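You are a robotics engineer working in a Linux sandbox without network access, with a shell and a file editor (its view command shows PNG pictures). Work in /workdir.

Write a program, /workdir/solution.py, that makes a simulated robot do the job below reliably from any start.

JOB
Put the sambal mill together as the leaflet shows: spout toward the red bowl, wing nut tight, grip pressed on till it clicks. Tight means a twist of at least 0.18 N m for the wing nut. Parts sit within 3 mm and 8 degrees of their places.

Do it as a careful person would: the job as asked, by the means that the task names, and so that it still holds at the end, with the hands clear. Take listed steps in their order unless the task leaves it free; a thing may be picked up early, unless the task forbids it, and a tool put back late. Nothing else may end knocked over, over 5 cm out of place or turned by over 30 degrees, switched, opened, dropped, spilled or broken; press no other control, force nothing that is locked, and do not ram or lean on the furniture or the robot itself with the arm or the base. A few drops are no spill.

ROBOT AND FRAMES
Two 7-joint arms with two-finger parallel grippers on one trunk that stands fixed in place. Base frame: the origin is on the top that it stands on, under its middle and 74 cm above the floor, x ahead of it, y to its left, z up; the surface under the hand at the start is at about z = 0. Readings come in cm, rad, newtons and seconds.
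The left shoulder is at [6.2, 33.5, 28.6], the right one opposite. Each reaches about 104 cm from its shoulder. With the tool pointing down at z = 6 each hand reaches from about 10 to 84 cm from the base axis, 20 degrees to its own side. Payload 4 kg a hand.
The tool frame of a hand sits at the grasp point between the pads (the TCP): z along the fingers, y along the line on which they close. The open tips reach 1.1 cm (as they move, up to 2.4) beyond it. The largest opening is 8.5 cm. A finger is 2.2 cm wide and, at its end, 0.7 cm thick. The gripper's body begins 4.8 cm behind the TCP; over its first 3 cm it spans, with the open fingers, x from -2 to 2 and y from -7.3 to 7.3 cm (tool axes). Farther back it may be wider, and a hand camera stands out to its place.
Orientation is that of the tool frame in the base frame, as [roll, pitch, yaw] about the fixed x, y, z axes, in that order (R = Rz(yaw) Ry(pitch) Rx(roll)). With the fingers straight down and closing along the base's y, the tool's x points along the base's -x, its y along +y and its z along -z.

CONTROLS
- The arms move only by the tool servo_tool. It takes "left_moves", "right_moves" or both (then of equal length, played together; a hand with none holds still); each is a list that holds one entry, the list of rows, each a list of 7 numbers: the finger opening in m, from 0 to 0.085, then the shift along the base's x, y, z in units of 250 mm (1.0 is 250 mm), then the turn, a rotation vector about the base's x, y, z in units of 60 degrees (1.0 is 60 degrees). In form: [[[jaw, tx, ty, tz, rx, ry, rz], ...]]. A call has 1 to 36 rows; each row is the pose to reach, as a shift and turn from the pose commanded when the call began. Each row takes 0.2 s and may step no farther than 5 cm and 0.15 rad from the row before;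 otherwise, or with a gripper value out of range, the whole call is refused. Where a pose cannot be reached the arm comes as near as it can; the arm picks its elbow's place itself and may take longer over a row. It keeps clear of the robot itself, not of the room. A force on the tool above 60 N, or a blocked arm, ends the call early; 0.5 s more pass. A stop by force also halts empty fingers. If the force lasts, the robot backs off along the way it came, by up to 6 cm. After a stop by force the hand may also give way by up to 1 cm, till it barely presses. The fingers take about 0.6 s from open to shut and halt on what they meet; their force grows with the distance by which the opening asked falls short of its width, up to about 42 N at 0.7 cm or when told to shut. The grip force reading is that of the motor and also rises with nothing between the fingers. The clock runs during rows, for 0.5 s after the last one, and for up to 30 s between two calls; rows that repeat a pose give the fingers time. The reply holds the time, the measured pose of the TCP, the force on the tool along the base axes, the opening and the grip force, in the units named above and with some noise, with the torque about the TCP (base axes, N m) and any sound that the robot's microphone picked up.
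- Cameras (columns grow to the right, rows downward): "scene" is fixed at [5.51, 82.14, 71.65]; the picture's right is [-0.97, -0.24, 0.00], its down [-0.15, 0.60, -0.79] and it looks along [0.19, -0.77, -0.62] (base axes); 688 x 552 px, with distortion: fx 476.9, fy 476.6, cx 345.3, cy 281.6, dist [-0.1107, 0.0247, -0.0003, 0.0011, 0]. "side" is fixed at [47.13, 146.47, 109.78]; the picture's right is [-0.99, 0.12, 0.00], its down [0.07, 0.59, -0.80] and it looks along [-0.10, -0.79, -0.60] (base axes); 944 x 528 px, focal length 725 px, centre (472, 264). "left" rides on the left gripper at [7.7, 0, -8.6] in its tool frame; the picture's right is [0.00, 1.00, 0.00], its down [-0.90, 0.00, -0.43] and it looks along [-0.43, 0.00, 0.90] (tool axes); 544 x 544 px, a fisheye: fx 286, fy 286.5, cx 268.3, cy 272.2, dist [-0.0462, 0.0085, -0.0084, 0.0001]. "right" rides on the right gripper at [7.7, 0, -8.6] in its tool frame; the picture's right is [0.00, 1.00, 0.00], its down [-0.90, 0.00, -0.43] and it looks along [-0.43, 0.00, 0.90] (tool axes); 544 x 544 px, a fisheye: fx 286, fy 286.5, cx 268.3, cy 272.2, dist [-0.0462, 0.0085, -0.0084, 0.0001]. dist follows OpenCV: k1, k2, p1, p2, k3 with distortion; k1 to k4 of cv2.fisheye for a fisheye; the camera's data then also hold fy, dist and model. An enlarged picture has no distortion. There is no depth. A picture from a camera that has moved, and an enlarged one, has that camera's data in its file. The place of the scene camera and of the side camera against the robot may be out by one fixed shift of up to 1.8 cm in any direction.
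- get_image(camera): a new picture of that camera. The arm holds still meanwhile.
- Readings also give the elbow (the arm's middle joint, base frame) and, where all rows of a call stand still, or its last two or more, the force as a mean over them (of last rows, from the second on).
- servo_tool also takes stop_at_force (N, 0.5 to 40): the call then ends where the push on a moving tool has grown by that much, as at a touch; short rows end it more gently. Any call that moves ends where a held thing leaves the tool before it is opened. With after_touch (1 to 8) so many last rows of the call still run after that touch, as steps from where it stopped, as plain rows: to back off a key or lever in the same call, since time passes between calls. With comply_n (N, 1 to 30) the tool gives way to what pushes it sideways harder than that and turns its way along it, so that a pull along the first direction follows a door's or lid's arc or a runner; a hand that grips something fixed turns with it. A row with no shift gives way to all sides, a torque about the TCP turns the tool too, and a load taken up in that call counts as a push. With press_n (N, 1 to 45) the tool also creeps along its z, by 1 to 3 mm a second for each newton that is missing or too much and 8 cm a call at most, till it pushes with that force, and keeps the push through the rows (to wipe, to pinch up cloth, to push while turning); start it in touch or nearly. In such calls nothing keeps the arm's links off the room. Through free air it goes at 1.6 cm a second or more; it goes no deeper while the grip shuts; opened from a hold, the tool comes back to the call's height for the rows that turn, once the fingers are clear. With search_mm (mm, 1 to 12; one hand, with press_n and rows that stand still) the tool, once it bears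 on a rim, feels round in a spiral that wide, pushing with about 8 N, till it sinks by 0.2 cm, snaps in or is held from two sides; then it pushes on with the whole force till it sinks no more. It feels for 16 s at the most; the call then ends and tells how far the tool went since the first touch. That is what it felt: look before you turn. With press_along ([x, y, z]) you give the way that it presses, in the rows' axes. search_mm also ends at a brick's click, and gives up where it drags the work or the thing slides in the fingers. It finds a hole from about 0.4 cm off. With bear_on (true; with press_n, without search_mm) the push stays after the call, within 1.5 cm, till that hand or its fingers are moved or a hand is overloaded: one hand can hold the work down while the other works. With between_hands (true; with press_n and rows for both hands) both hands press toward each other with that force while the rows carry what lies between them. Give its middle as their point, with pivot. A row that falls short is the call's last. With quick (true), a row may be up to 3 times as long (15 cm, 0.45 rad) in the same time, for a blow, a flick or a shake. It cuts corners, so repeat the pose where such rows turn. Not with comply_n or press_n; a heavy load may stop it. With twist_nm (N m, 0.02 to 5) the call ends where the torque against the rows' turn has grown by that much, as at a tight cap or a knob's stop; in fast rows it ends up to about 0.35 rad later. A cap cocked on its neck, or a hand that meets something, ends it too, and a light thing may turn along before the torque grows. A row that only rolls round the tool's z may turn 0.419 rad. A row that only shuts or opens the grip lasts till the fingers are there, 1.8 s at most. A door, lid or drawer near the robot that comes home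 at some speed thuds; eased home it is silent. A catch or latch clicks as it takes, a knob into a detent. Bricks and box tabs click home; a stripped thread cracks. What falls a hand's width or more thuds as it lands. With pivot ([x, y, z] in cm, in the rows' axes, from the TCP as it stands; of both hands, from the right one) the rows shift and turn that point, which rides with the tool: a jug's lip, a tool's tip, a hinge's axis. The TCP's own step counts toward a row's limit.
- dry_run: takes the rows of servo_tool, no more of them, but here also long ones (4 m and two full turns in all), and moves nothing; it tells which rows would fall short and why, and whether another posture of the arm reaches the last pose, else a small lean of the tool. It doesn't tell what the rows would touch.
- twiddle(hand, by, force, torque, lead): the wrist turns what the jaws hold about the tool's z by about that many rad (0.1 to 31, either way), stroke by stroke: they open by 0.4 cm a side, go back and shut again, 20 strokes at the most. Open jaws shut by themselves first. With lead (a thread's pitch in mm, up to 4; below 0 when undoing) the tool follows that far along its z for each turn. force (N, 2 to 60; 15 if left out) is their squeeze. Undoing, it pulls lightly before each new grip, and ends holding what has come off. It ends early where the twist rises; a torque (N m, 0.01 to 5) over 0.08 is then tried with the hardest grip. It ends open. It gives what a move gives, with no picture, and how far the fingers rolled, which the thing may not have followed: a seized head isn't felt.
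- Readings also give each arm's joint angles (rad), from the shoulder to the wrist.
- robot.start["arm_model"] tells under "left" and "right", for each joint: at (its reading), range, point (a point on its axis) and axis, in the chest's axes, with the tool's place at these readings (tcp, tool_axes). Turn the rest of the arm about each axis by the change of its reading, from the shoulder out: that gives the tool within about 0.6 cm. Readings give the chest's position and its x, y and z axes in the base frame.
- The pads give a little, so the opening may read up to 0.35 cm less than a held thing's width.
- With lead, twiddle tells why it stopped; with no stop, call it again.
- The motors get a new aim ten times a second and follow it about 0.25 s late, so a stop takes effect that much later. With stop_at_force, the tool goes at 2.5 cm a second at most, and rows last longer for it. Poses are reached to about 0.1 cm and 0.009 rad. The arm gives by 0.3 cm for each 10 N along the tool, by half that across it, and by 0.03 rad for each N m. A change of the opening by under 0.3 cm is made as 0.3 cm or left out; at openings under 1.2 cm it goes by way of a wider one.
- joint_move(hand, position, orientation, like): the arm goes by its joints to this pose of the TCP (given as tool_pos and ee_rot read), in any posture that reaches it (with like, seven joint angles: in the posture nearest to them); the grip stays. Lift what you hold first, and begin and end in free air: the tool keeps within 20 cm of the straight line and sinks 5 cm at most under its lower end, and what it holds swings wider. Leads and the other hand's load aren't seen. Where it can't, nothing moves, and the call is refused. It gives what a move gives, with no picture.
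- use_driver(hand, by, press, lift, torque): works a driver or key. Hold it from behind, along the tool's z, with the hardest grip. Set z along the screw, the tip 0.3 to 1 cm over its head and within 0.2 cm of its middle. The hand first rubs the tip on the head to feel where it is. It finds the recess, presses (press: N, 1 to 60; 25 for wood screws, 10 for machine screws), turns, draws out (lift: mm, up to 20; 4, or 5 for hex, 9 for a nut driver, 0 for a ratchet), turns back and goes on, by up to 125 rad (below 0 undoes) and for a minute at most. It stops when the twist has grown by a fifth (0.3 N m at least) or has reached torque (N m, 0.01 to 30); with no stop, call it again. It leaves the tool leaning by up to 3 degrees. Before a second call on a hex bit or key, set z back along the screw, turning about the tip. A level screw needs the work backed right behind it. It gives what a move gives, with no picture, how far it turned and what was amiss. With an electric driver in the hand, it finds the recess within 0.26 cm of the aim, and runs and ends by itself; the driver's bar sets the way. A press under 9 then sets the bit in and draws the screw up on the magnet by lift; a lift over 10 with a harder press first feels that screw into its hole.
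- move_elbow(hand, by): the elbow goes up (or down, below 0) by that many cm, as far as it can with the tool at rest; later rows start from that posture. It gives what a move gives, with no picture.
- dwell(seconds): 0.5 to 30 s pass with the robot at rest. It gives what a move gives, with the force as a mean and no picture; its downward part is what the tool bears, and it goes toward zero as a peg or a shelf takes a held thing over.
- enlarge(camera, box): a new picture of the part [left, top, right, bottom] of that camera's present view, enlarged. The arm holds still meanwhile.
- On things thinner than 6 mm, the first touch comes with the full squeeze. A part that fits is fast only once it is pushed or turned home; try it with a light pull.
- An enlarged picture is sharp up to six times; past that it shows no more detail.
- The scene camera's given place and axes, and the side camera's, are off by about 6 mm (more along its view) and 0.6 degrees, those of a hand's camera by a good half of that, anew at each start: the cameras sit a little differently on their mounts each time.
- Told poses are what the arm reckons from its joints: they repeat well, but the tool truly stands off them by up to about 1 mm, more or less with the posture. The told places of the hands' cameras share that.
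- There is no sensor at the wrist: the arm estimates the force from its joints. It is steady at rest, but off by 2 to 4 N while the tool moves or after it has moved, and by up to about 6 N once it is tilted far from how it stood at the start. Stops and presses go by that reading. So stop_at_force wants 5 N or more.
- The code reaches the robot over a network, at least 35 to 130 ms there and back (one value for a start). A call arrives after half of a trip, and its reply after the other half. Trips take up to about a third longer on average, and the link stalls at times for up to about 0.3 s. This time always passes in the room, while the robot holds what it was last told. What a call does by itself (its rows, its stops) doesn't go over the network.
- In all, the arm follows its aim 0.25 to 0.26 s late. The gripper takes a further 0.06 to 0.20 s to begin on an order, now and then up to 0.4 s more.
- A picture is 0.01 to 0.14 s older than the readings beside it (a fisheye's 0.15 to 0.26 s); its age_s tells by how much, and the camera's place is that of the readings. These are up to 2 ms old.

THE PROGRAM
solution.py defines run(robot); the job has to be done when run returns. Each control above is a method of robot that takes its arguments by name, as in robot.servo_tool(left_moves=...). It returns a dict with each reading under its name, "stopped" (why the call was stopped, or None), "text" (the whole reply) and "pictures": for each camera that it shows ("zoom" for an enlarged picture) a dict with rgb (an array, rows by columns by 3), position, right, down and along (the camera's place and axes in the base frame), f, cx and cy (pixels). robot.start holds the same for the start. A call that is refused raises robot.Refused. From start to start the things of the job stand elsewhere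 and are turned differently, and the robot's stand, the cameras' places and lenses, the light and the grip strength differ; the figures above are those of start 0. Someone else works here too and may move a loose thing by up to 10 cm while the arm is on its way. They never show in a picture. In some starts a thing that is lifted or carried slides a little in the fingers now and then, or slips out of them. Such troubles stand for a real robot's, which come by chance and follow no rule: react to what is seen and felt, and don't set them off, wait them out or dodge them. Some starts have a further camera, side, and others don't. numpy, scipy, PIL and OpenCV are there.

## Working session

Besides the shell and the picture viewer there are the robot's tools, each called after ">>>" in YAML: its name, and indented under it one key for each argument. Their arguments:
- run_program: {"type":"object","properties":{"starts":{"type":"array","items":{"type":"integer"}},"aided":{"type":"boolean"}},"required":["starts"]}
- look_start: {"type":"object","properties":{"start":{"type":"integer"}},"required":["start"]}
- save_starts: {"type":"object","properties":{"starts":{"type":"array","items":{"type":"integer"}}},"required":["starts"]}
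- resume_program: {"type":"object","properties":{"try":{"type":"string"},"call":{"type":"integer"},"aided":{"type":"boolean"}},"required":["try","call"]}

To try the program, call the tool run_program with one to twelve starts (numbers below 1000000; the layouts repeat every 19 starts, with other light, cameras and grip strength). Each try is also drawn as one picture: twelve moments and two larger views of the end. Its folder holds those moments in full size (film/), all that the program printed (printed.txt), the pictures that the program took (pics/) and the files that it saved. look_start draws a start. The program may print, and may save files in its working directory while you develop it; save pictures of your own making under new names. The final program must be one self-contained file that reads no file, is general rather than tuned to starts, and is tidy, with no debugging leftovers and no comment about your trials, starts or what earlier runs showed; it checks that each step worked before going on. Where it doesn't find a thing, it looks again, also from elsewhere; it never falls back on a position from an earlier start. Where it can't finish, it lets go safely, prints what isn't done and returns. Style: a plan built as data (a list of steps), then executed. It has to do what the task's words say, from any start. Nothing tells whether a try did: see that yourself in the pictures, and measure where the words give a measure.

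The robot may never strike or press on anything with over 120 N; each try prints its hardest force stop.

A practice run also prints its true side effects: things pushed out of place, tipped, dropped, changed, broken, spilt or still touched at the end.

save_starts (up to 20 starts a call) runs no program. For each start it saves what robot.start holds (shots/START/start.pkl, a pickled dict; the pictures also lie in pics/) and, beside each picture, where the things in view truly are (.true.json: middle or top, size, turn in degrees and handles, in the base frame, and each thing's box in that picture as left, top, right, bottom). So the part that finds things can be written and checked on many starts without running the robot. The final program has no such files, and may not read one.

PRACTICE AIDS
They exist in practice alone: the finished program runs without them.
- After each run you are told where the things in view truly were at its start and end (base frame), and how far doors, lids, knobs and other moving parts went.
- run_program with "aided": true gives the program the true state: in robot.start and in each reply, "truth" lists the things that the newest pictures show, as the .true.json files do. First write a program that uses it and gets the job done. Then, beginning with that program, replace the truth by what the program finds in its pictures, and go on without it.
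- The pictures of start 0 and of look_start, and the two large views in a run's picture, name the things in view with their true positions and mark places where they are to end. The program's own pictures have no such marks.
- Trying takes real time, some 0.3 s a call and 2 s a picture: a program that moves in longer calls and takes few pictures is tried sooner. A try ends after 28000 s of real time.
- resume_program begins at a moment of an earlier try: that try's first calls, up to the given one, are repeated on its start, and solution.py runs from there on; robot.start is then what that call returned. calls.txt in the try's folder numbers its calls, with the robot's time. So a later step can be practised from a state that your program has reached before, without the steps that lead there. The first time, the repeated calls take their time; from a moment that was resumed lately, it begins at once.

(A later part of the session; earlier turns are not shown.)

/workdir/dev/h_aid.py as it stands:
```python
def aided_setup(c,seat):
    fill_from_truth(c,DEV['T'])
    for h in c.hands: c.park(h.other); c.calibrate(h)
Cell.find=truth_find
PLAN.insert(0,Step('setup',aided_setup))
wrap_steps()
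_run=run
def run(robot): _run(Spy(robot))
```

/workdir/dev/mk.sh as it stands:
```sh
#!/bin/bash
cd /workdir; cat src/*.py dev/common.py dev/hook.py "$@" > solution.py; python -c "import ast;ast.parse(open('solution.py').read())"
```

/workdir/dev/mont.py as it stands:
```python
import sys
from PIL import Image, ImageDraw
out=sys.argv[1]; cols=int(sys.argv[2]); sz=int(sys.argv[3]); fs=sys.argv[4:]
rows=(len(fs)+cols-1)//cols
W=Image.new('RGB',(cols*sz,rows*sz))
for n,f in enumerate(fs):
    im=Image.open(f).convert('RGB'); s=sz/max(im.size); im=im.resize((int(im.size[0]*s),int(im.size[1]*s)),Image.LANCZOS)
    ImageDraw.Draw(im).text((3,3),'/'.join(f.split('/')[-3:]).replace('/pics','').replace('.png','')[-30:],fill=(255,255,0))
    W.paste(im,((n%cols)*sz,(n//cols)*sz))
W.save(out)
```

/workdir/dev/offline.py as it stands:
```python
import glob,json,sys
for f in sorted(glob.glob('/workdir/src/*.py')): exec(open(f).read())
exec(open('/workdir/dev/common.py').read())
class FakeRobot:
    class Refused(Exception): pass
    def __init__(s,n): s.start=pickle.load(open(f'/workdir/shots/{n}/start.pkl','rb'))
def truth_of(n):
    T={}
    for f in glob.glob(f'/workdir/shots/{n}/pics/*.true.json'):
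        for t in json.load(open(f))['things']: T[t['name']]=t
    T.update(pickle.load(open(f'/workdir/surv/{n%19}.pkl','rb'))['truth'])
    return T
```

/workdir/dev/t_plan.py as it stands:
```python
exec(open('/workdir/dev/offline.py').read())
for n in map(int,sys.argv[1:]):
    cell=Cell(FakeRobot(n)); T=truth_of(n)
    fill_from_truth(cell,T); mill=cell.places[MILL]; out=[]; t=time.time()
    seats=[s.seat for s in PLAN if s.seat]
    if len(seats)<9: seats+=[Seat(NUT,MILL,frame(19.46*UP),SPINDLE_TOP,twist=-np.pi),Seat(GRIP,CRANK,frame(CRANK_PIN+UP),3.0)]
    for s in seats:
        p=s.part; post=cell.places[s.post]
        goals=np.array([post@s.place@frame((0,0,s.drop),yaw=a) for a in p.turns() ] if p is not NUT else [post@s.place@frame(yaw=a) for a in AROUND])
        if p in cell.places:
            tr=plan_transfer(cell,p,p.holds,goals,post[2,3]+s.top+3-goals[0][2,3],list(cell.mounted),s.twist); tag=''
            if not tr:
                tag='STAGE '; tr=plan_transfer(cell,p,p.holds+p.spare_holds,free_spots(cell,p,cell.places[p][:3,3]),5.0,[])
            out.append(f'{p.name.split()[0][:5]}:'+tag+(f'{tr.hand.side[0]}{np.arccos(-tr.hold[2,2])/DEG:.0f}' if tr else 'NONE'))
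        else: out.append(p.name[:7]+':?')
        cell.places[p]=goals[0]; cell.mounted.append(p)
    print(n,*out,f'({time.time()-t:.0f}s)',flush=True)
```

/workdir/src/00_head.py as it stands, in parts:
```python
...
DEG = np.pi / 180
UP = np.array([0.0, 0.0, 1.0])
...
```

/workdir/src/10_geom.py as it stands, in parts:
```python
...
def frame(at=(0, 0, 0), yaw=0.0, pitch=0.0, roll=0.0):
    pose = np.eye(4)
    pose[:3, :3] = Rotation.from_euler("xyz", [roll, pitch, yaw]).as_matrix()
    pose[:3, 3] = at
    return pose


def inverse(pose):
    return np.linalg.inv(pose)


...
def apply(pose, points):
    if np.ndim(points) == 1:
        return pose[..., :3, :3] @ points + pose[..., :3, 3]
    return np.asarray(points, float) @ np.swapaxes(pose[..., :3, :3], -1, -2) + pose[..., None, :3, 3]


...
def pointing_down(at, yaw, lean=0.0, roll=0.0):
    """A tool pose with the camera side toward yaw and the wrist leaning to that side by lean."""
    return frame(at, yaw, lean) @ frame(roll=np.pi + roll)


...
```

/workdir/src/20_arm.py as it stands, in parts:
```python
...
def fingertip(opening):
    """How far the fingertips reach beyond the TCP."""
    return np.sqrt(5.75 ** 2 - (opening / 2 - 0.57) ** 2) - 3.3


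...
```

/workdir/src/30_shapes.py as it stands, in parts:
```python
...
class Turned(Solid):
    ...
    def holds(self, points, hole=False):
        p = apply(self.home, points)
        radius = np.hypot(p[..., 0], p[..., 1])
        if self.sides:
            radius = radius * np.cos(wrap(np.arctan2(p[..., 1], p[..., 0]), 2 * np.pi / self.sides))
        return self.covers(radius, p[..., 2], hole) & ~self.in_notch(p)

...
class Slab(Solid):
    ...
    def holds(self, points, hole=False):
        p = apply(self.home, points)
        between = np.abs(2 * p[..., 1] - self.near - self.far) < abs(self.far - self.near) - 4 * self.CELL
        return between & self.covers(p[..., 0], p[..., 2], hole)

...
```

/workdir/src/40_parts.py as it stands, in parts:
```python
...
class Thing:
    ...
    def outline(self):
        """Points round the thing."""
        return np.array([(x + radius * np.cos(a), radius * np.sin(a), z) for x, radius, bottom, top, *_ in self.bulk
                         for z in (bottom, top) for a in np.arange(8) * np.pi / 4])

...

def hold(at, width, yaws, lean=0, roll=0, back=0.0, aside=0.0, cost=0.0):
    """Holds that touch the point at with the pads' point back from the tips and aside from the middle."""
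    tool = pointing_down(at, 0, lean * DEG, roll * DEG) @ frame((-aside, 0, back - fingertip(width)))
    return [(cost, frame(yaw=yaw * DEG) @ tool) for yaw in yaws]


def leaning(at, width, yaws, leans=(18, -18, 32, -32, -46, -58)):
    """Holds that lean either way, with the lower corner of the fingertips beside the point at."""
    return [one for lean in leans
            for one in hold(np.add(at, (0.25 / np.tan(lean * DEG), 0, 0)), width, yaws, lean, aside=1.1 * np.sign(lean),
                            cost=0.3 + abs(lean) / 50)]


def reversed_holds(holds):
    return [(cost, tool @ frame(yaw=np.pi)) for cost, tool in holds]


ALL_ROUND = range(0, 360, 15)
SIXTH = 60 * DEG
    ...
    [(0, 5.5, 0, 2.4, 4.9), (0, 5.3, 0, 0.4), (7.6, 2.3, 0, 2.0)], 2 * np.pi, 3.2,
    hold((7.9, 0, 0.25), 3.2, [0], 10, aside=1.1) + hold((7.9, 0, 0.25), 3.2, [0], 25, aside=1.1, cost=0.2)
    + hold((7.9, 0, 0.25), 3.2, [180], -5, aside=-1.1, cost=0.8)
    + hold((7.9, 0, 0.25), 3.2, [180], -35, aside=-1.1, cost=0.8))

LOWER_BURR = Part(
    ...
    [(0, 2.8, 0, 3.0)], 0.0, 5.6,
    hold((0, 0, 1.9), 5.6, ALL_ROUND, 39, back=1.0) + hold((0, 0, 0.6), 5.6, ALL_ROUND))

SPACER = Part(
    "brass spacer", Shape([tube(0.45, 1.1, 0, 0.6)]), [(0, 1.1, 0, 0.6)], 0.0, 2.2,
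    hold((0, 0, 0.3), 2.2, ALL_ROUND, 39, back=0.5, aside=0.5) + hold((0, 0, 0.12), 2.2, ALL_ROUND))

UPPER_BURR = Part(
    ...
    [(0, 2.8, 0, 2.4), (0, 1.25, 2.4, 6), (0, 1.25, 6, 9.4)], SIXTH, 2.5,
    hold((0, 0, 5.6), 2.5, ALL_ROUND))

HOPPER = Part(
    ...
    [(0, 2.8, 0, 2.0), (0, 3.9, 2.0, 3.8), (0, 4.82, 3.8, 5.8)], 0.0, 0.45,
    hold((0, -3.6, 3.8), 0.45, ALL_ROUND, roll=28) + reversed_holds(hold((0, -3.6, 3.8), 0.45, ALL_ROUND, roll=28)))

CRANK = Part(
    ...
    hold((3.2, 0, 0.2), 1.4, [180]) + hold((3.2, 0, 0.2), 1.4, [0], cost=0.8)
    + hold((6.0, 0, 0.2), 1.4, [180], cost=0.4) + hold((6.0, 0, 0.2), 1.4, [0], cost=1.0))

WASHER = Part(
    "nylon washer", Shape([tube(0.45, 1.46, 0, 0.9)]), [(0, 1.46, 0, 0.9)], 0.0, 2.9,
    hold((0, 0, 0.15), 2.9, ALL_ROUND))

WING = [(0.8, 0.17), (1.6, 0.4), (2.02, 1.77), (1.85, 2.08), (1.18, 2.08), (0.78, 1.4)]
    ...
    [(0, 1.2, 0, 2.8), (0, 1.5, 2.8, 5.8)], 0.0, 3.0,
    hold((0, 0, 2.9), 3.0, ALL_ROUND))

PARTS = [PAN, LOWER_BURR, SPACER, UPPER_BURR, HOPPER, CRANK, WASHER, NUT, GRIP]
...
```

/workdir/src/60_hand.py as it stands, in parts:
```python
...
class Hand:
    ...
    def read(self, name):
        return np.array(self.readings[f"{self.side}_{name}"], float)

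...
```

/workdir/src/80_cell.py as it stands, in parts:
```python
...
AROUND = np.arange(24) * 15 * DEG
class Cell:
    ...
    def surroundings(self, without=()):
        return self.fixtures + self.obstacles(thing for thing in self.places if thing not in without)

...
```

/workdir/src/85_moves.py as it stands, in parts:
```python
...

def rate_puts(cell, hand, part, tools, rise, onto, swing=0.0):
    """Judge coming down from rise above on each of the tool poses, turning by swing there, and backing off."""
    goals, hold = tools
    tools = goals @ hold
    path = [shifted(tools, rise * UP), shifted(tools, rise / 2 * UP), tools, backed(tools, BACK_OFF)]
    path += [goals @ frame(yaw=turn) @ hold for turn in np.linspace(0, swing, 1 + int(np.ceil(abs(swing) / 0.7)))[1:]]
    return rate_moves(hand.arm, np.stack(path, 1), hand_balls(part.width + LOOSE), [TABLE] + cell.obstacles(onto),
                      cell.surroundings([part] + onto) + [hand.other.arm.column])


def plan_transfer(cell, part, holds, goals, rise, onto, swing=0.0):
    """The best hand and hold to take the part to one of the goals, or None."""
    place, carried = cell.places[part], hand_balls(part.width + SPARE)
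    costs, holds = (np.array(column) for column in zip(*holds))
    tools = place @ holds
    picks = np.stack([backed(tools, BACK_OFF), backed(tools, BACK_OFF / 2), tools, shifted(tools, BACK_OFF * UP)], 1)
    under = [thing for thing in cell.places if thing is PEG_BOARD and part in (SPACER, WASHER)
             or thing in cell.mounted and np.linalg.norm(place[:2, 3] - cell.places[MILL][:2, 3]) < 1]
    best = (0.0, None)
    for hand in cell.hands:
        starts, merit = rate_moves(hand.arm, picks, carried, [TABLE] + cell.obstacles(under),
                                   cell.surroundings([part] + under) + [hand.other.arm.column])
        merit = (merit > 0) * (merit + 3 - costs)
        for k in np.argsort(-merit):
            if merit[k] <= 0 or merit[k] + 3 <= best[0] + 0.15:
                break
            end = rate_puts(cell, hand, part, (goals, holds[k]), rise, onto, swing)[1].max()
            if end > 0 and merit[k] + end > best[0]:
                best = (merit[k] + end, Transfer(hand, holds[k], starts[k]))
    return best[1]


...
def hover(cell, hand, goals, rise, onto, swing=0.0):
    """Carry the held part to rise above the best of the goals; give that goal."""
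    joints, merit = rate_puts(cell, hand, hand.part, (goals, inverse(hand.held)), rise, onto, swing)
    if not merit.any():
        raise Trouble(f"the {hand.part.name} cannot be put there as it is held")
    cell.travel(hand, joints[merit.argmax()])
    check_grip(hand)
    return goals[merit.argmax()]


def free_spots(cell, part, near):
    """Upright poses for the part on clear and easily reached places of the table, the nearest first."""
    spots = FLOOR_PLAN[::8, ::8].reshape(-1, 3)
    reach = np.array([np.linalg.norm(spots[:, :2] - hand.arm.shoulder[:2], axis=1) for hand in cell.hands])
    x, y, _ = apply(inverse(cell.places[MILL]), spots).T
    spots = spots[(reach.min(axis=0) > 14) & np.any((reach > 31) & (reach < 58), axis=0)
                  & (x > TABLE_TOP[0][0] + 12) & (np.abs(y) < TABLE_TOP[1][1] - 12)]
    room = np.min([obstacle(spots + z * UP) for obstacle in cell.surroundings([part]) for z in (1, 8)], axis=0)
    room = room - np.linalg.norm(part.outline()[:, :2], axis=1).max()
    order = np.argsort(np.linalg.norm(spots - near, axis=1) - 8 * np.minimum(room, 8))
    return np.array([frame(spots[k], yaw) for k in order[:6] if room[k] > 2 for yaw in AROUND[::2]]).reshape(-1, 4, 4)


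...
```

```bash
cd /workdir/runs/012_start0 && sed -n '18,50p' log.txt | cut -c1-170; ls *.jpg | head -5; python /workdir/dev/mont.py /tmp/m.png 4 380 $(ls ov*.jpg | head -4)
```

```text
[29 54s] r joint  [18.5  26.22 11.61]  F [-1.9  0.8  1.5] Mz 0.32 w 4.72 
    fit sight spouted pan [-0.26 -0.13  0.  ] [0.  0.  0.4] sup 0.82 sd [0. 0. 0.]
[32 58s] r servo {'stop_at_force': 9.0} [17.94 25.99  8.13]  F [-1.6 -0.7  1.5] Mz 0.11 w 4.72 
    fit sight spouted pan [0.   0.03 0.  ] [0. 0. 0.] sup 0.70 sd [0. 0. 0.]
[34 60s] r servo {'stop_at_force': 9.0} [17.69 25.89  5.19]  F [-0.6 -0.5  2.5] Mz 0.26 w 4.72 
    fit sight spouted pan [0.04 0.   0.  ] [0.  0.  0.1] sup 0.57 sd [0.   0.01 0.  ]
[36 62s] r servo {'stop_at_force': 9.0} [17.58 25.81  2.65]  F [ 0.  -1.3  1.9] Mz 0.25 w 4.72 
    fit sight spouted pan [0.12 0.07 0.  ] [ 0.   0.  -1.6] sup 0.77 sd [0.01 0.01 0.  ]
[38 64s] r servo  [17.59 25.81  2.68]  F [ 0.1 -0.7  1.6] Mz 0.17 w 2.2 
  TROUBLE the spouted pan is not properly in the fingers
[39 65s] l servo  [35.01 46.5  42.53]  F [ 0.5 -0.6  1.1] Mz 0.02 w 8.53 
[40 66s] r servo  [17.6  25.82  2.68]  F [ 0.3 -0.7  1.8] Mz 0.17 w 3.0 
[41 68s] r servo  [18.33 25.94 11.67]  F [-0.9  2.7 -0.7] Mz 0.31 w 3.0 
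== pan on the boss, spout toward the bowl cpu 4
[44 69s] l joint  [35.01 46.5  42.53]  F [ 0.5 -0.6  1.1] Mz 0.04 w 8.53 
[45 70s] r servo  [18.31 25.94 11.66]  F [-0.9  2.9 -0.6] Mz 0.3 w 4.72 
[46 71s] r joint  [18.52 26.2  11.68]  F [0.  1.6 0.7] Mz 0.41 w 4.72 
    fit sight spouted pan [-0.24 -0.11  0.  ] [0.  0.  0.5] sup 0.83 sd [0. 0. 0.]
[49 75s] r servo {'stop_at_force': 9.0} [18.01 26.01  8.14]  F [-0.7  0.9  1.9] Mz 0.32 w 4.72 
    fit sight spouted pan [-0.01 -0.05  0.  ] [0. 0. 0.] sup 0.67 sd [0. 0. 0.]
[51 77s] r servo {'stop_at_force': 9.0} [17.73 25.84  5.2 ]  F [-0.9 -0.3  1.6] Mz 0.32 w 4.72 
    fit sight spouted pan [0.01 0.15 0.  ] [0.  0.  0.1] sup 0.60 sd [0.   0.01 0.  ]
[53 79s] r servo {'stop_at_force': 9.0} [17.54 25.91  2.7 ]  F [0.2 0.8 1.9] Mz 0.2 w 4.72 
    fit sight spouted pan [ 0.1  -0.06  0.  ] [ 0.   0.  -1.7] sup 0.78 sd [0.01 0.01 0.  ]
[55 81s] r servo  [17.52 25.92  2.7 ]  F [0.6 1.1 1.5] Mz 0.21 w 2.2 
  TROUBLE the spouted pan is not properly in the fingers
[56 82s] l servo  [35.01 46.5  42.53]  F [ 0.4 -0.5  1.2] Mz 0.04 w 8.53 
[57 83s] r servo  [17.51 25.92  2.69]  F [0.4 1.  1.4] Mz 0.22 w 3.0 
[58 85s] r servo  [18.3  26.04 11.63]  F [-0.6 -0.9 -0.8] Mz 0.08 w 3.0 
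== pan on the boss, spout toward the bowl cpu 5
[61 86s] l joint  [35.01 46.5  42.53]  F [ 0.5 -0.5  1.1] Mz 0.03 w 8.53 
[62 87s] r servo  [18.3  26.06 11.62]  F [-0.6 -1.1 -0.5] Mz 0.07 w 4.72 
[63 88s] r joint  [18.49 26.2  11.66]  F [-1.7 -1.6 -0.1] Mz -0.05 w 4.72 
ov031_sight_pan.jpg
ov033_sight_pan.jpg
ov035_sight_pan.jpg
ov037_sight_pan.jpg
ov048_sight_pan.jpg
```

View /tmp/m.png

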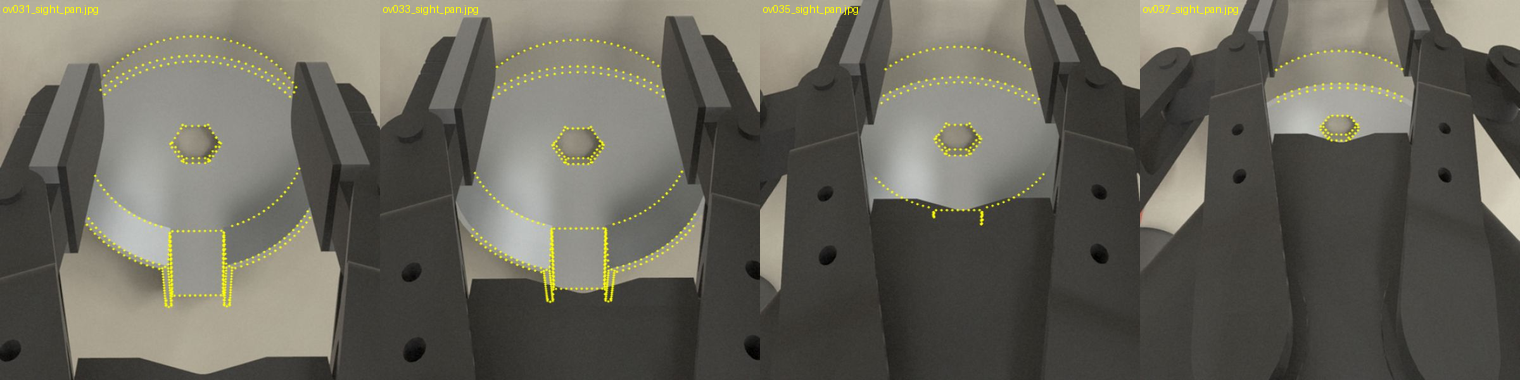

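```bash
cd /workdir && python - <<'EOF'
def sub(path, old, new):
    s=open(path).read(); assert s.count(old)==1,(path,old,s.count(old)); open(path,'w').write(s.replace(old,new))
P='src/40_parts.py'
s=open(P).read()
a=s.index('def hold('); b=s.index('ALL_ROUND = ')
s=s[:a]+'''def hold(at, width, yaws, lean=0, roll=0, back=0.0, aside=0.0, cost=0.0):
    """Holds that touch the point at with the pads' point back from the tips and aside from the middle."""
    return [(cost, pointing_down(at, yaw * DEG, lean * DEG, roll * DEG) @ frame((-aside, 0, back - fingertip(width))))
            for yaw in yaws]


def leaning(at, width, yaws, leans=(18, -18, 32, -32, -46, -58), cost=0.3):
    """Holds that lean either way, with the lower corner of the fingertips just beside the point at."""
    return [one for lean in leans for yaw in yaws
            for one in hold(apply(frame(at, yaw * DEG), (0.25 / np.tan(lean * DEG), 0, 0)), width, [yaw], lean,
                            aside=1.1 * np.sign(lean), cost=cost + abs(lean) / 50)]


def all_round(holds):
    return [(cost, frame(yaw=yaw * DEG) @ tool) for cost, tool in holds for yaw in ALL_ROUND]


'''+s[b:]
open(P,'w').write(s)
sub(P,'''    hold((7.9, 0, 0.25), 3.2, [0], 10, aside=1.1) + hold((7.9, 0, 0.25), 3.2, [0], 25, aside=1.1, cost=0.2)
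    + hold((7.9, 0, 0.25), 3.2, [180], -5, aside=-1.1, cost=0.8)
    + hold((7.9, 0, 0.25), 3.2, [180], -35, aside=-1.1, cost=0.8))
''','''    hold((8.4, 0, 0.15), 3.2, [0], 10, aside=1.1) + hold((8.2, 0, 0.15), 3.2, [0], 25, aside=1.1, cost=0.2)
    + hold((8.2, 0, 0.15), 3.2, [180], -35, aside=-1.1, cost=0.8),
    leaning((7.6, 0, 0.15), 3.2, [0, 180]))
''')
sub(P,'''    hold((0, 0, 1.9), 5.6, ALL_ROUND, 39, back=1.0) + hold((0, 0, 0.6), 5.6, ALL_ROUND))
''','''    hold((0, 0, 1.9), 5.6, ALL_ROUND, 39, back=1.0) + hold((0, 0, 1.9), 5.6, ALL_ROUND, -39, back=1.0, cost=0.5),
    hold((0, 0, 0.6), 5.6, ALL_ROUND) + leaning((0, 0, 0.6), 5.6, ALL_ROUND[::2]))
''')
sub(P,'''    hold((0, 0, 0.3), 2.2, ALL_ROUND, 39, back=0.5, aside=0.5) + hold((0, 0, 0.12), 2.2, ALL_ROUND))
''','''    hold((0, 0, 0.3), 2.2, ALL_ROUND, 39, back=0.5, aside=0.5) + leaning((0, 0, 0.1), 2.2, ALL_ROUND, (39, -39)),
    hold((0, 0, 0.12), 2.2, ALL_ROUND) + leaning((0, 0, 0.1), 2.2, ALL_ROUND[::2]))
''')
sub(P,'''    hold((0, 0, 5.6), 2.5, ALL_ROUND))
''','''    hold((0, 0, 5.6), 2.5, ALL_ROUND) + leaning((0, 0, 4.8), 2.5, ALL_ROUND, (32, -32, -50, -70)))
''')
sub(P,'''    hold((0, -3.6, 3.8), 0.45, ALL_ROUND, roll=28) + reversed_holds(hold((0, -3.6, 3.8), 0.45, ALL_ROUND, roll=28)))
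''','''    all_round(hold((0, -3.6, 3.8), 0.45, [0], roll=28) + hold((0, -3.6, 3.8), 0.45, [180], roll=-28)))
''')
sub(P,'''    + hold((6.0, 0, 0.2), 1.4, [180], cost=0.4) + hold((6.0, 0, 0.2), 1.4, [0], cost=1.0))
''','''    + hold((6.0, 0, 0.2), 1.4, [180], cost=0.4) + hold((6.0, 0, 0.2), 1.4, [0], cost=1.0),
    leaning((4.8, 0, 0.15), 1.4, [0, 180]))
''')
sub(P,'''    hold((0, 0, 0.15), 2.9, ALL_ROUND))
''','''    hold((0, 0, 0.15), 2.9, ALL_ROUND), leaning((0, 0, 0.15), 2.9, ALL_ROUND[::2]))
''')
sub(P,'''    hold((0, 0, 2.9), 3.0, ALL_ROUND))
''','''    hold((0, 0, 2.9), 3.0, ALL_ROUND) + leaning((0, 0, 3.2), 3.0, ALL_ROUND, (18, -18, 32, -32)),
    leaning((0, 0, 3.2), 3.0, ALL_ROUND, (-46, -58, -70)))
''')
M='src/85_moves.py'
sub(M,'''def rate_puts(cell, hand, part, tools, rise, onto, swing=0.0):''','''def rate_puts(cell, hand, part, hold, goals, rise, onto, swing=0.0):''')
sub(M,'''    """Judge coming down from rise above on each of the tool poses, turning by swing there, and backing off."""
    goals, hold = tools
''','''    """Judge coming down on each goal from rise above, turning by swing there, and backing off."""
''')
sub(M,'rate_puts(cell, hand, part, (goals, holds[k]), rise, onto, swing)[1].max()','rate_puts(cell, hand, part, holds[k], goals, rise, onto, swing)[1].max(initial=0)')
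sub(M,'(goals, inverse(hand.held)), rise','inverse(hand.held), goals, rise')
sub(M,'''    room = room - np.linalg.norm(part.outline()[:, :2], axis=1).max()
    order = np.argsort(np.linalg.norm(spots - near, axis=1) - 8 * np.minimum(room, 8))
    return np.array([frame(spots[k], yaw) for k in order[:6] if room[k] > 2 for yaw in AROUND[::2]]).reshape(-1, 4, 4)
''','''    middle = part.outline().mean(axis=0) * (1, 1, 0)
    room = room - np.linalg.norm((part.outline() - middle)[:, :2], axis=1).max()
    order = np.argsort(np.linalg.norm(spots - near, axis=1) - 8 * np.minimum(room, 8))
    return np.reshape([frame(spots[k], yaw) @ frame(-middle) for k in order[room[order] > 2][:6] for yaw in AROUND[::2]],
                      (-1, 4, 4))
''')
sub(M,'''spots + z * UP) for obstacle in cell.surroundings([part]) for z in (1, 8)], axis=0)''','''spots + z * UP) for obstacle in cell.surroundings([part]) for z in (1, 8)], axis=0)''')
sub('dev/t_plan.py','np.arccos(-tr.hold[2,2])','np.arccos(min(1,-tr.hold[2,2]))')
EOF
(python dev/t_plan.py 0 1 2 3 4 5 6 7 8 9 > /tmp/a.txt 2>&1 &  python dev/t_plan.py 10 11 12 13 14 15 16 17 18 > /tmp/b.txt 2>&1; wait); cat /tmp/a.txt /tmp/b.txt; dev/mk.sh dev/h_aid.py
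```

```text
0 spout:STAGE l25 lower:l39 brass:l39 upper:l0 hoppe:l28 crank:l0 nylon:l0 wing:STAGE l32 crank:r0 (5s)
1 spout:STAGE l32 lower:l39 brass:l39 upper:l0 hoppe:l28 crank:l0 nylon:l0 wing:STAGE l46 crank:l18 (3s)
2 spout:STAGE l25 lower:l39 brass:l39 upper:l32 hoppe:l28 crank:r0 nylon:l0 wing:r0 crank:r18 (3s)
3 spout:r10 lower:l39 brass:l39 upper:l0 hoppe:l28 crank:r0 nylon:l0 wing:r0 crank:r18 (4s)
4 spout:STAGE l18 lower:r39 brass:l39 upper:r0 hoppe:l28 crank:l0 nylon:l0 wing:l0 crank:l18 (4s)
5 spout:STAGE r18 lower:r39 brass:l39 upper:l0 hoppe:l28 crank:l0 nylon:STAGE l32 wing:r0 crank:r18 (6s)
6 spout:STAGE l10 lower:r39 brass:l39 upper:l0 hoppe:l28 crank:STAGE NONE nylon:l0 wing:STAGE l32 crank:r0 (4s)
7 spout:l25 lower:l39 brass:l39 upper:r0 hoppe:l28 crank:l0 nylon:r0 wing:l0 crank:l18 (3s)
8 spout:r10 lower:l39 brass:r39 upper:r0 hoppe:l28 crank:l0 nylon:l0 wing:STAGE l32 crank:r0 (4s)
9 spout:STAGE l10 lower:STAGE l0 brass:r39 upper:l32 hoppe:l28 crank:r0 nylon:r0 wing:STAGE l32 crank:l0 (6s)
10 spout:r10 lower:STAGE r0 brass:l39 upper:l0 hoppe:l28 crank:l0 nylon:l0 wing:STAGE r18 crank:l18 (8s)
11 spout:r10 lower:STAGE l0 brass:l39 upper:l0 hoppe:l28 crank:STAGE r32 nylon:l0 wing:r0 crank:r18 (7s)
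12 spout:STAGE r18 lower:l39 brass:l39 upper:l0 hoppe:l28 crank:STAGE r46 nylon:l0 wing:STAGE l32 crank:r18 (5s)
13 spout:r10 lower:r39 brass:l39 upper:l0 hoppe:l28 crank:l0 nylon:l0 wing:STAGE l18 crank:r0 (3s)
14 spout:r10 lower:r39 brass:l39 upper:r0 hoppe:l28 crank:l0 nylon:l0 wing:l0 crank:l0 (4s)
15 spout:STAGE r18 lower:r39 brass:l39 upper:l0 hoppe:l28 crank:STAGE NONE nylon:l0 wing:STAGE NONE crank:l18 (5s)
16 spout:r10 lower:l39 brass:l39 upper:l0 hoppe:l28 crank:STAGE r46 nylon:l0 wing:STAGE r32 crank:r0 (5s)
17 spout:STAGE NONE lower:r39 brass:l39 upper:l0 hoppe:l28 crank:STAGE NONE nylon:l0 wing:STAGE l58 crank:r0 (4s)
18 spout:STAGE l32 lower:l39 brass:l39 upper:r0 hoppe:l28 crank:l0 nylon:r0 wing:STAGE l32 crank:l0 (4s)
```

>>> run_program:
  starts: [0]
  aided: true

```text
start 0: the program ran to its end; ended at 527 s after 252 calls; force stops 0; side effects: none; picture: runs/013_start0/film.png
truly, at the start (base frame, cm): spouted pan middle [28.0, 28.4, 1.2], turned -167.0 degrees; lower burr middle [42.3, 17.4, 1.5], turned 106.0 degrees; brass spacer middle [18.4, -2.9, 1.9], turned -57.0 degrees; upper burr middle [34.2, -18.8, 4.7], turned 162.0 degrees; hopper middle [21.0, -29.3, 2.9], turned -156.0 degrees; crank middle [41.8, -24.9, 1.5], turned 89.0 degrees; nylon washer middle [21.5, -7.6, 2.1], turned -57.0 degrees; wing nut middle [17.8, 45.2, 1.0], turned -128.0 degrees; crank grip middle [16.9, 13.8, 2.9], turned 19.0 degrees; sambal bowl middle [29.0, 14.5, 2.1], turned 180.0 degrees; leaflet middle [59.7, 3.7, 13.3], turned -97.0 degrees
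truly, at the end (base frame, cm): spouted pan middle [29.0, 4.9, 6.7], turned -90.0 degrees; lower burr middle [29.0, 2.9, 7.4], turned -150.0 degrees; brass spacer middle [29.0, 3.0, 8.9], turned 39.0 degrees; upper burr middle [29.0, 3.0, 13.9], turned 90.0 degrees; hopper middle [29.1, 3.1, 13.7], turned -1.0 degrees; crank middle [29.0, -2.1, 18.2], turned -90.0 degrees; nylon washer middle [21.4, -7.5, 2.1], turned -57.0 degrees; wing nut middle [17.8, 45.2, 1.0], turned -128.0 degrees; crank grip middle [16.9, 13.8, 2.9], turned 19.0 degrees; peg board middle [19.9, -5.2, 1.0], turned -57.0 degrees; sambal bowl middle [29.0, 14.5, 2.1], turned 180.0 degrees; leaflet middle [59.7, 3.7, 13.3], turned -97.0 degrees
pan on the boss, spout toward the bowl: the spouted pan is no longer where it was
hopper on the upper burr: the left arm refused: it found no way there; nothing moved
nylon washer on the crank: the right arm has no free way
nylon washer on the crank: the right arm has no free way
nylon washer on the crank: the right arm has no free way
nylon washer on the crank: the right arm has no free way
Not done: nylon washer on the crank
```

```bash
cd /workdir/runs/013_start0 && grep -v "fit calib" log.txt | grep -v " joint " | sed -n '2,75p' | sed -e "s/{'stop_at_force': /sf/; s/ sd \[.*//; s/  */ /g" | cut -c1-150
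```

```text
STATE 0 26
== pan on the boss, spout toward the bowl cpu 3
[28 55s] l servo [35.01 46.53 42.55] F [ 0.3 -0.8 0.8] Mz 0.03 w 4.72 
 fit sight spouted pan [-0.19 -0.15 0. ] [0. 0. 0.5] sup 0.83
 TRUTH moved spouted pan [28.0, 28.4, 1.2] -> [19.7, 28.5, 1.2] -166.0
[32 61s] l servo sf9.0} [36.41 30.32 7.74] F [1.2 1.7 1. ] Mz 0.14 w 4.72 
 fit sight spouted pan [-0.28 -0.27 0. ] [0. 0. 1.9] sup 0.04
 TROUBLE the spouted pan is no longer where it was
[34 63s] l servo [36.39 30.32 7.72] F [1. 1.6 1.1] Mz 0.14 w 5.52 
[35 64s] l servo [40.11 31.24 15.94] F [ 0.8 -0.1 0.6] Mz -0.01 w 5.52 
[36 65s] r servo [ 34.98 -46.53 42.58] F [-2.4 1. -0.1] Mz 0.26 w 8.53 
== pan on the boss, spout toward the bowl cpu 4
[40 69s] r servo [ 34.98 -46.52 42.57] F [-2.5 1. 0. ] Mz 0.26 w 4.72 
 fit sight spouted pan [-0.33 -0.12 0. ] [0. 0. 0.1] sup 0.85
[44 78s] r servo sf9.0} [26.14 30.11 8.03] F [-0.5 0. 2. ] Mz 0.3 w 4.72 
 fit sight spouted pan [ 0.01 -0.02 0. ] [0. 0. 0.] sup 0.86
[46 80s] r servo sf9.0} [25.55 29.94 5.1 ] F [-2.3 -0.3 1.1] Mz 0.17 w 4.72 
 fit sight spouted pan [0.04 0. 0. ] [ 0. 0. -0.] sup 0.81
[48 83s] r servo sf9.0} [25.28 29.81 2.71] F [-1.1 0.5 1.6] Mz 0.36 w 4.72 
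 fit sight spouted pan [-0.06 -0.03 0. ] [0. 0. 0.1] sup 0.74
[50 84s] r servo [25.29 29.8 2.73] F [-1.2 0.2 1.6] Mz 0.33 w 3.21 
[51 85s] r servo [25.3 29.82 4.68] z=1.93 F [-2.8 0. -3. ] Mz -0.06 w 3.21 
[52 87s] r servo [25.33 29.87 11.73] z=8.98 F [-0.9 0.1 -1.7] Mz 0.08 w 3.21 
 fit measure mill base [ 0. 0.04 -0.02] [0. 0. 0.] sup 0.85
 fit measure mill base [-0.04 -0.06 -0.2 ] [0. 0. 0.] sup 0.91
 fit measure spouted pan [-0.08 0.19 0.24] [-0. 0.4 -0.1] sup 0.68
[59 122s] r servo sf9.0} [28.94 10.64 24.28] z=21.62 F [-0.7 0.4 -0.9] Mz 0.35 w 3.21 
 fit measure mill base [ 0.05 -0.01 -0.09] [0. 0. 0.] sup 0.75
 fit measure mill base [ 0.02 -0.08 -0. ] [0. 0. 0.] sup 0.93
 fit measure spouted pan [-0. 0.01 -0.25] [0. 0. 0.3] sup 0.57
[62 123s] r servo sf9.0} [29.06 10.64 24.13] z=21.27 F [-0.4 0.8 -0.3] Mz 0.19 w 3.21 
[63 131s] r servo sf7.0} [29.04 10.6 16.89] z=14.03 F [-1.9 -0.9 1.6] Mz 0.17 w 3.21 
[64 139s] r servo sf7.0} [29.04 10.61 9.75] z=6.88 F [-1.6 1.8 1.5] Mz 0.32 w 3.21 
[65 141s] r servo sf7.0} [29.03 10.62 8.2 ] z=5.37 F [-0.3 -1.1 3.5] Mz 0.37 w 3.21 
[66 142s] r servo [29.05 10.63 8.08] F [-0.6 -0.8 0.9] Mz 0.39 w 4.05 
[67 144s] r servo [29.01 12.13 17.02] F [-0.8 -1.4 0.8] Mz 0.18 w 4.05 
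 fit leave spouted pan [-0.02 -0.24 -0.16] [-1. -0.3 -0.6] sup 0.69
 TRUTH {'centre': [29.0, 4.9, 6.7], 'yaw': -90.0, 'foot_top_z': [5.5, 7.9]}
STATE 1 69
== lower burr on the boss cpu 26
[71 151s] l servo [-5.53 12.2 41.23] F [-1.7 0. 2.1] Mz -0.08 w 7.13 
 fit sight lower burr [-0.1 -0.02 0. ] [0. 0. 0.] sup 0.84
[76 172s] l servo sf9.0} [42.1 21.46 6.92] F [0.9 2.1 2.7] Mz 0.01 w 7.13 
 fit sight lower burr [0.01 0.03 0. ] [0. 0. 0.] sup 0.89
[78 174s] l servo sf9.0} [42.2 19.64 4.62] F [1.1 1.3 3.1] Mz 0.03 w 7.13 
 fit sight lower burr [-0.05 -0.08 0. ] [0. 0. 0.] sup 0.94
[80 177s] l servo sf9.0} [42.17 17.89 2.64] F [0.7 1.6 3.3] Mz -0.07 w 7.13 
[81 177s] l servo sf9.0} [42.15 18. 2.78] F [0.3 1.1 2.9] Mz -0.11 w 7.13 
 fit sight lower burr [ 0.01 -0.07 0. ] [0. 0. 0.] sup 0.94
[83 179s] l servo [42.17 18.01 2.78] F [1.7 1.2 3. ] Mz -0.03 w 5.47 
[84 180s] l servo [42.12 17.96 4.74] z=1.96 F [ 1.3 1. -3.6] Mz -0.21 w 5.47 
[85 182s] l servo [42.1 18.02 11.67] z=8.89 F [-0.7 0.8 -2.9] Mz -0.06 w 5.47 
 fit measure mill base [ 0.04 -0.12 -0.02] [0. 0. 0.] sup 0.46
 fit measure mill base [ 0.01 -0.01 -0.02] [0. 0. 0.] sup 0.72
 fit measure lower burr [-0.15 0.02 0.04] [-0.2 0.3 -0. ] sup 0.87
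[92 199s] l servo sf9.0} [28.34 2.68 24.38] z=21.65 F [-0.2 -1.4 -4.3] Mz 0.17 w 5.47 
 fit measure mill base [ 0.17 -0.11 -0. ] [0. 0. 0.] sup 0.83
 fit measure mill base [ 0. 0.05 -0. ] [0. 0. 0.] sup 0.86
 fit measure lower burr [-0.03 0.07 -0.05] [-0. -0.2 -0. ] sup 0.73
[95 201s] l servo sf9.0} [28.39 2.7 24.01] z=21.22 F [ 0.7 -0.9 -4. ] Mz 0.15 w 5.47 
[96 202s] l servo sf9.0} [28.31 2.64 24. ] z=21.22 F [ 0.6 -0.3 -4.3] Mz 0.04 w 5.47 
[97 207s] l servo sf7.0} [28.35 2.66 19.88] z=17.10 F [-1. -0.7 -4.3] Mz -0.13 w 5.47 stopped in row 24 (left hand): the force on the tool changed by 
[98 209s] l servo {'press_n': 5.0} [28.3 2.65 19.88] z=17.10 F [-0.3 -0.2 -0.4] Mz -0.12 w 5.47 
[99 212s] l servo {'press_n': 5.0} [28.31 2.69 19. ] z=16.22 F [ 0.3 0.6 -4.2] Mz 0.19 w 5.47 
[100 219s] l servo sf7.0} [28.3 2.66 11.84] z=9.05 F [ 0.4 -1.7 -2. ] Mz 0.25 w 5.47 
[101 223s] l servo sf7.0} [28.32 2.73 8.66] z=5.87 F [-0.2 0.1 3. ] Mz 0.15 w 5.47 
[102 225s] l servo [28.31 2.73 8.66] F [ 0.3 -0.6 0.4] Mz -0.02 w 6.44 
[103 227s] l servo [22.85 1.22 15.49] F [-0.5 0. 0.6] Mz -0.07 w 6.44 
 fit leave lower burr [ 0.05 -0.17 0.03] [-0.1 0. 0. ] sup 0.65
 TRUTH {'centre': [29.0, 2.9, 7.4], 'yaw': -150.0, 'foot_top_z': [5.9, 8.9]}
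STATE 2 105
== brass spacer in the lower burr cpu 29
[107 234s] l servo [22.86 1.22 15.47] F [-0.5 0.1 0.8] Mz -0.08 w 3.77 
 fit sight brass spacer [-0.04 -0.11 0. ] [0. 0. 0.] sup 0.95
```

```bash
cd /workdir/runs/013_start0 && grep -v "fit calib" log.txt | grep -v " joint " | sed -n '76,175p' | grep -v "fit sight\|sf9\|force': 9" | sed -e "s/{'stop_at_force': /sf/; s/ sd \[.*//; s/  */ /g; s/stopped in row.*/STOP/" | cut -c1-130
```

```text
[118 250s] l servo [18.41 -3.77 3.72] F [1.8 0. 2.6] Mz 0.21 w 2.11 
[119 251s] l servo [18.4 -3.76 5.77] z=3.65 F [0.5 0.5 0.6] Mz -0.02 w 2.11 
[120 253s] l servo [18.37 -3.79 12.79] z=10.67 F [ 1.2 -0.3 0.3] Mz 0.04 w 2.11 
 fit measure mill base [-0.04 -0.04 -0.05] [0. 0. 0.] sup 0.62
 fit measure mill base [ 0.06 0.04 -0.04] [0. 0. 0.] sup 0.78
 fit measure brass spacer [-0.04 0.03 0.08] [0.5 2.7 0. ] sup 0.79
 fit measure mill base [ 0.08 -0.01 0.01] [0. 0. 0.] sup 0.51
 fit measure mill base [ 0.04 0. -0.12] [0. 0. 0.] sup 0.80
 fit measure brass spacer [ 0.03 0.08 -0.02] [0.9 0.1 0. ] sup 0.63
[132 274s] l servo sf7.0} [29.95 3.27 21.43] z=19.38 F [1. 1.1 2.5] Mz 0.21 w 2.11 STOP
[133 276s] l servo {'press_n': 5.0} [29.95 3.28 21.06] z=19.01 F [2.2 2.5 3.3] Mz 0.26 w 2.11 
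[134 284s] l servo sf7.0} [29.99 3.24 13.95] z=11.90 F [ 1.8 -0.3 3.1] Mz 0.08 w 2.11 
[135 287s] l servo sf7.0} [29.96 3.27 11.45] z=9.40 F [0.7 1. 3. ] Mz 0.21 w 2.11 
 TRUTH moved brass spacer [29.0, 2.9, 9.7] -> [29.0, 3.0, 8.9] 39.0
[136 288s] l servo [29.95 3.28 11.44] F [0.5 1. 1.9] Mz 0.14 w 3.0 
[137 290s] l servo [35.54 5.16 18.28] F [ 1.6 -0.5 2.3] Mz -0.2 w 3.0 
 fit leave brass spacer [0.09 0.01 0.02] [ 0.2 0.1 -0. ] sup 0.89
 TRUTH {'centre': [29.0, 3.0, 8.9], 'yaw': 39.0, 'foot_top_z': [8.6, 9.2]}
STATE 3 139
== upper burr on the spacer cpu 33
[141 299s] l servo [35.5 5.13 18.23] F [ 1.7 -0.6 2.4] Mz -0.19 w 4.0 
[151 318s] l servo [ 34.15 -18.87 8.04] F [0.3 1.7 0.7] Mz 0.18 w 2.56 
[152 319s] l servo [ 34.16 -18.91 10. ] z=1.96 F [-0.9 0.6 -4.8] Mz -0.1 w 2.56 
[153 320s] l servo [ 34.18 -18.89 17.04] z=9.00 F [-1.8 -0.1 -3.9] Mz -0.04 w 2.56 
 fit measure mill base [ 0.05 -0.06 0.05] [0. 0. 0.] sup 0.44
 fit measure mill base [ 0.04 -0.03 -0.04] [0. 0. 0.] sup 0.91
 fit measure upper burr [-0.08 0.15 0.02] [-0.2 -0.2 -0.4] sup 0.81
 fit measure mill base [0.02 0.02 0.02] [0. 0. 0.] sup 0.68
 fit measure mill base [-0.03 0.01 -0. ] [0. 0. 0.] sup 0.58
 fit measure upper burr [ 0.05 -0.07 -0.05] [0.3 0. 0.1] sup 0.68
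[165 350s] l servo sf7.0} [29.08 3.11 27.44] z=19.37 F [ 0.3 0.2 -0.3] Mz 0.02 w 2.56 STOP
[166 352s] l servo {'press_n': 5.0} [29.09 3.15 27.16] z=19.09 F [-0.5 -1.3 -3.6] Mz 0.03 w 2.56 
[167 355s] l servo {'press_n': 5.0} [29.08 3.16 26.23] z=18.16 F [ 0. -0.2 -3.9] Mz 0.0 w 2.56 
[168 362s] l servo sf7.0} [29.02 3.06 19.22] z=11.15 F [-2.2 -2.5 -1.4] Mz 0.17 w 2.56 
[169 365s] l servo sf7.0} [29.06 3.08 17.26] z=9.19 F [-2.7 -2.2 2.3] Mz 0.08 w 2.56 
[170 367s] l servo [29.06 3.07 17.27] F [-1.2 0.1 1.2] Mz 0.08 w 3.32 
[171 369s] l servo [29.13 3.1 26.12] F [-0.2 1.1 2.3] Mz 0.04 w 3.32 
 fit leave upper burr [0. 0.02 0.05] [-0.2 0.1 1.1] sup 0.66
 TRUTH {'centre': [29.0, 3.1, 13.9], 'yaw': 90.0, 'foot_top_z': [9.2, 18.6]}
STATE 4 173
== hopper on the upper burr cpu 39
[175 375s] l servo [29.14 3.13 26.03] F [0. 0.9 2.1] Mz 0.08 w 1.92 
[188 394s] l servo [ 23.73 -25.5 6.23] F [-0.5 0.8 5.9] Mz 0.02 w 0.76 
[189 396s] l servo [ 23.79 -25.42 8.04] z=1.74 F [1. 0.6 1.6] Mz -0.17 w 0.76 
[190 397s] l servo [ 23.73 -25.45 15.06] z=8.76 F [ 0.5 -0.4 -0.2] Mz -0.15 w 0.76 
 REFUSED the left arm refused: it found no way there; nothing moved
 TROUBLE the left arm refused: it found no way there; nothing moved
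[191 404s] l servo sf15} [ 23.78 -25.37 30.09] z=23.80 F [1.5 0.6 0.8] Mz -0.15 w 0.76 
[192 405s] r servo [ 35. -46.56 42.58] F [-0.7 -0.2 0.7] Mz 0.26 w 4.84 
== hopper on the upper burr cpu 40
 fit measure mill base [-0.01 -0.14 -0. ] [0. 0. 0.] sup 0.42
 fit measure mill base [ 0.01 -0.03 -0.02] [0. 0. 0.] sup 0.79
 fit measure hopper [-0.27 -0. 0.01] [-1.1 2.5 -0. ] sup 0.78
 fit measure mill base [0. 0. 0.] [0. 0. 0.] sup 0.00
 fit measure mill base [0.01 0.01 0. ] [0. 0. 0.] sup 0.70
 fit measure hopper [ 0. -0.14 -0.01] [-0.1 -0. -0. ] sup 0.73
[203 436s] l servo sf7.0} [24.86 0.66 20.09] z=14.08 F [-0.9 -0.2 -0.2] Mz -0.03 w 0.76 
[204 440s] l servo sf7.0} [24.81 0.61 16.79] z=10.80 F [-1.7 1.4 5.2] Mz -0.1 w 0.76 
[205 442s] l servo [24.8 0.61 16.78] F [-0.6 0.6 0.3] Mz -0.14 w 1.27 
[206 443s] l servo [20.7 -1.67 24.25] F [-0.1 0.5 0. ] Mz 0.01 w 1.27 
 fit leave hopper [0.07 0.15 0.03] [-0.2 -0. 0. ] sup 0.83
 TRUTH {'centre': [29.1, 3.2, 13.7], 'yaw': -1.0, 'foot_top_z': [10.8, 16.6]}
STATE 5 208
== crank on the upper burr's hexagon cpu 45
[210 450s] l servo [20.75 -1.65 24.22] F [-0.3 0.1 0.2] Mz -0.01 w 2.88 
```

```bash
cd /workdir/runs/013_start0 && ls ov*measure* ov*leave* | tr '\n' ' '; python - <<'EOF'
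import cv2,glob,numpy as np
fs=[sorted(glob.glob(f'ov*measure_{n}.jpg'))[k] for n,k in (('pan',1),('burr',3),('hopper',1),('crank',1))]
print(fs)
ims=[cv2.resize(cv2.imread(f),(760,380),interpolation=cv2.INTER_AREA) for f in fs]
cv2.imwrite('/tmp/m.png',np.vstack([np.hstack(ims[:2]),np.hstack(ims[2:])]))
EOF
```

```text
ov058_measure_pan.jpg ov061_measure_pan.jpg ov069_leave_pan.jpg ov091_measure_burr.jpg ov094_measure_burr.jpg ov105_leave_burr.jpg ov126_measure_spacer.jpg ov130_measure_spacer.jpg ov139_leave_spacer.jpg ov159_measure_burr.jpg ov163_measure_burr.jpg ov173_leave_burr.jpg ov198_measure_hopper.jpg ov201_measure_hopper.jpg ov208_leave_hopper.jpg ov233_measure_crank.jpg ov236_measure_crank.jpg ov243_leave_crank.jpg ['ov061_measure_pan.jpg', 'ov163_measure_burr.jpg', 'ov201_measure_hopper.jpg', 'ov236_measure_crank.jpg']
```

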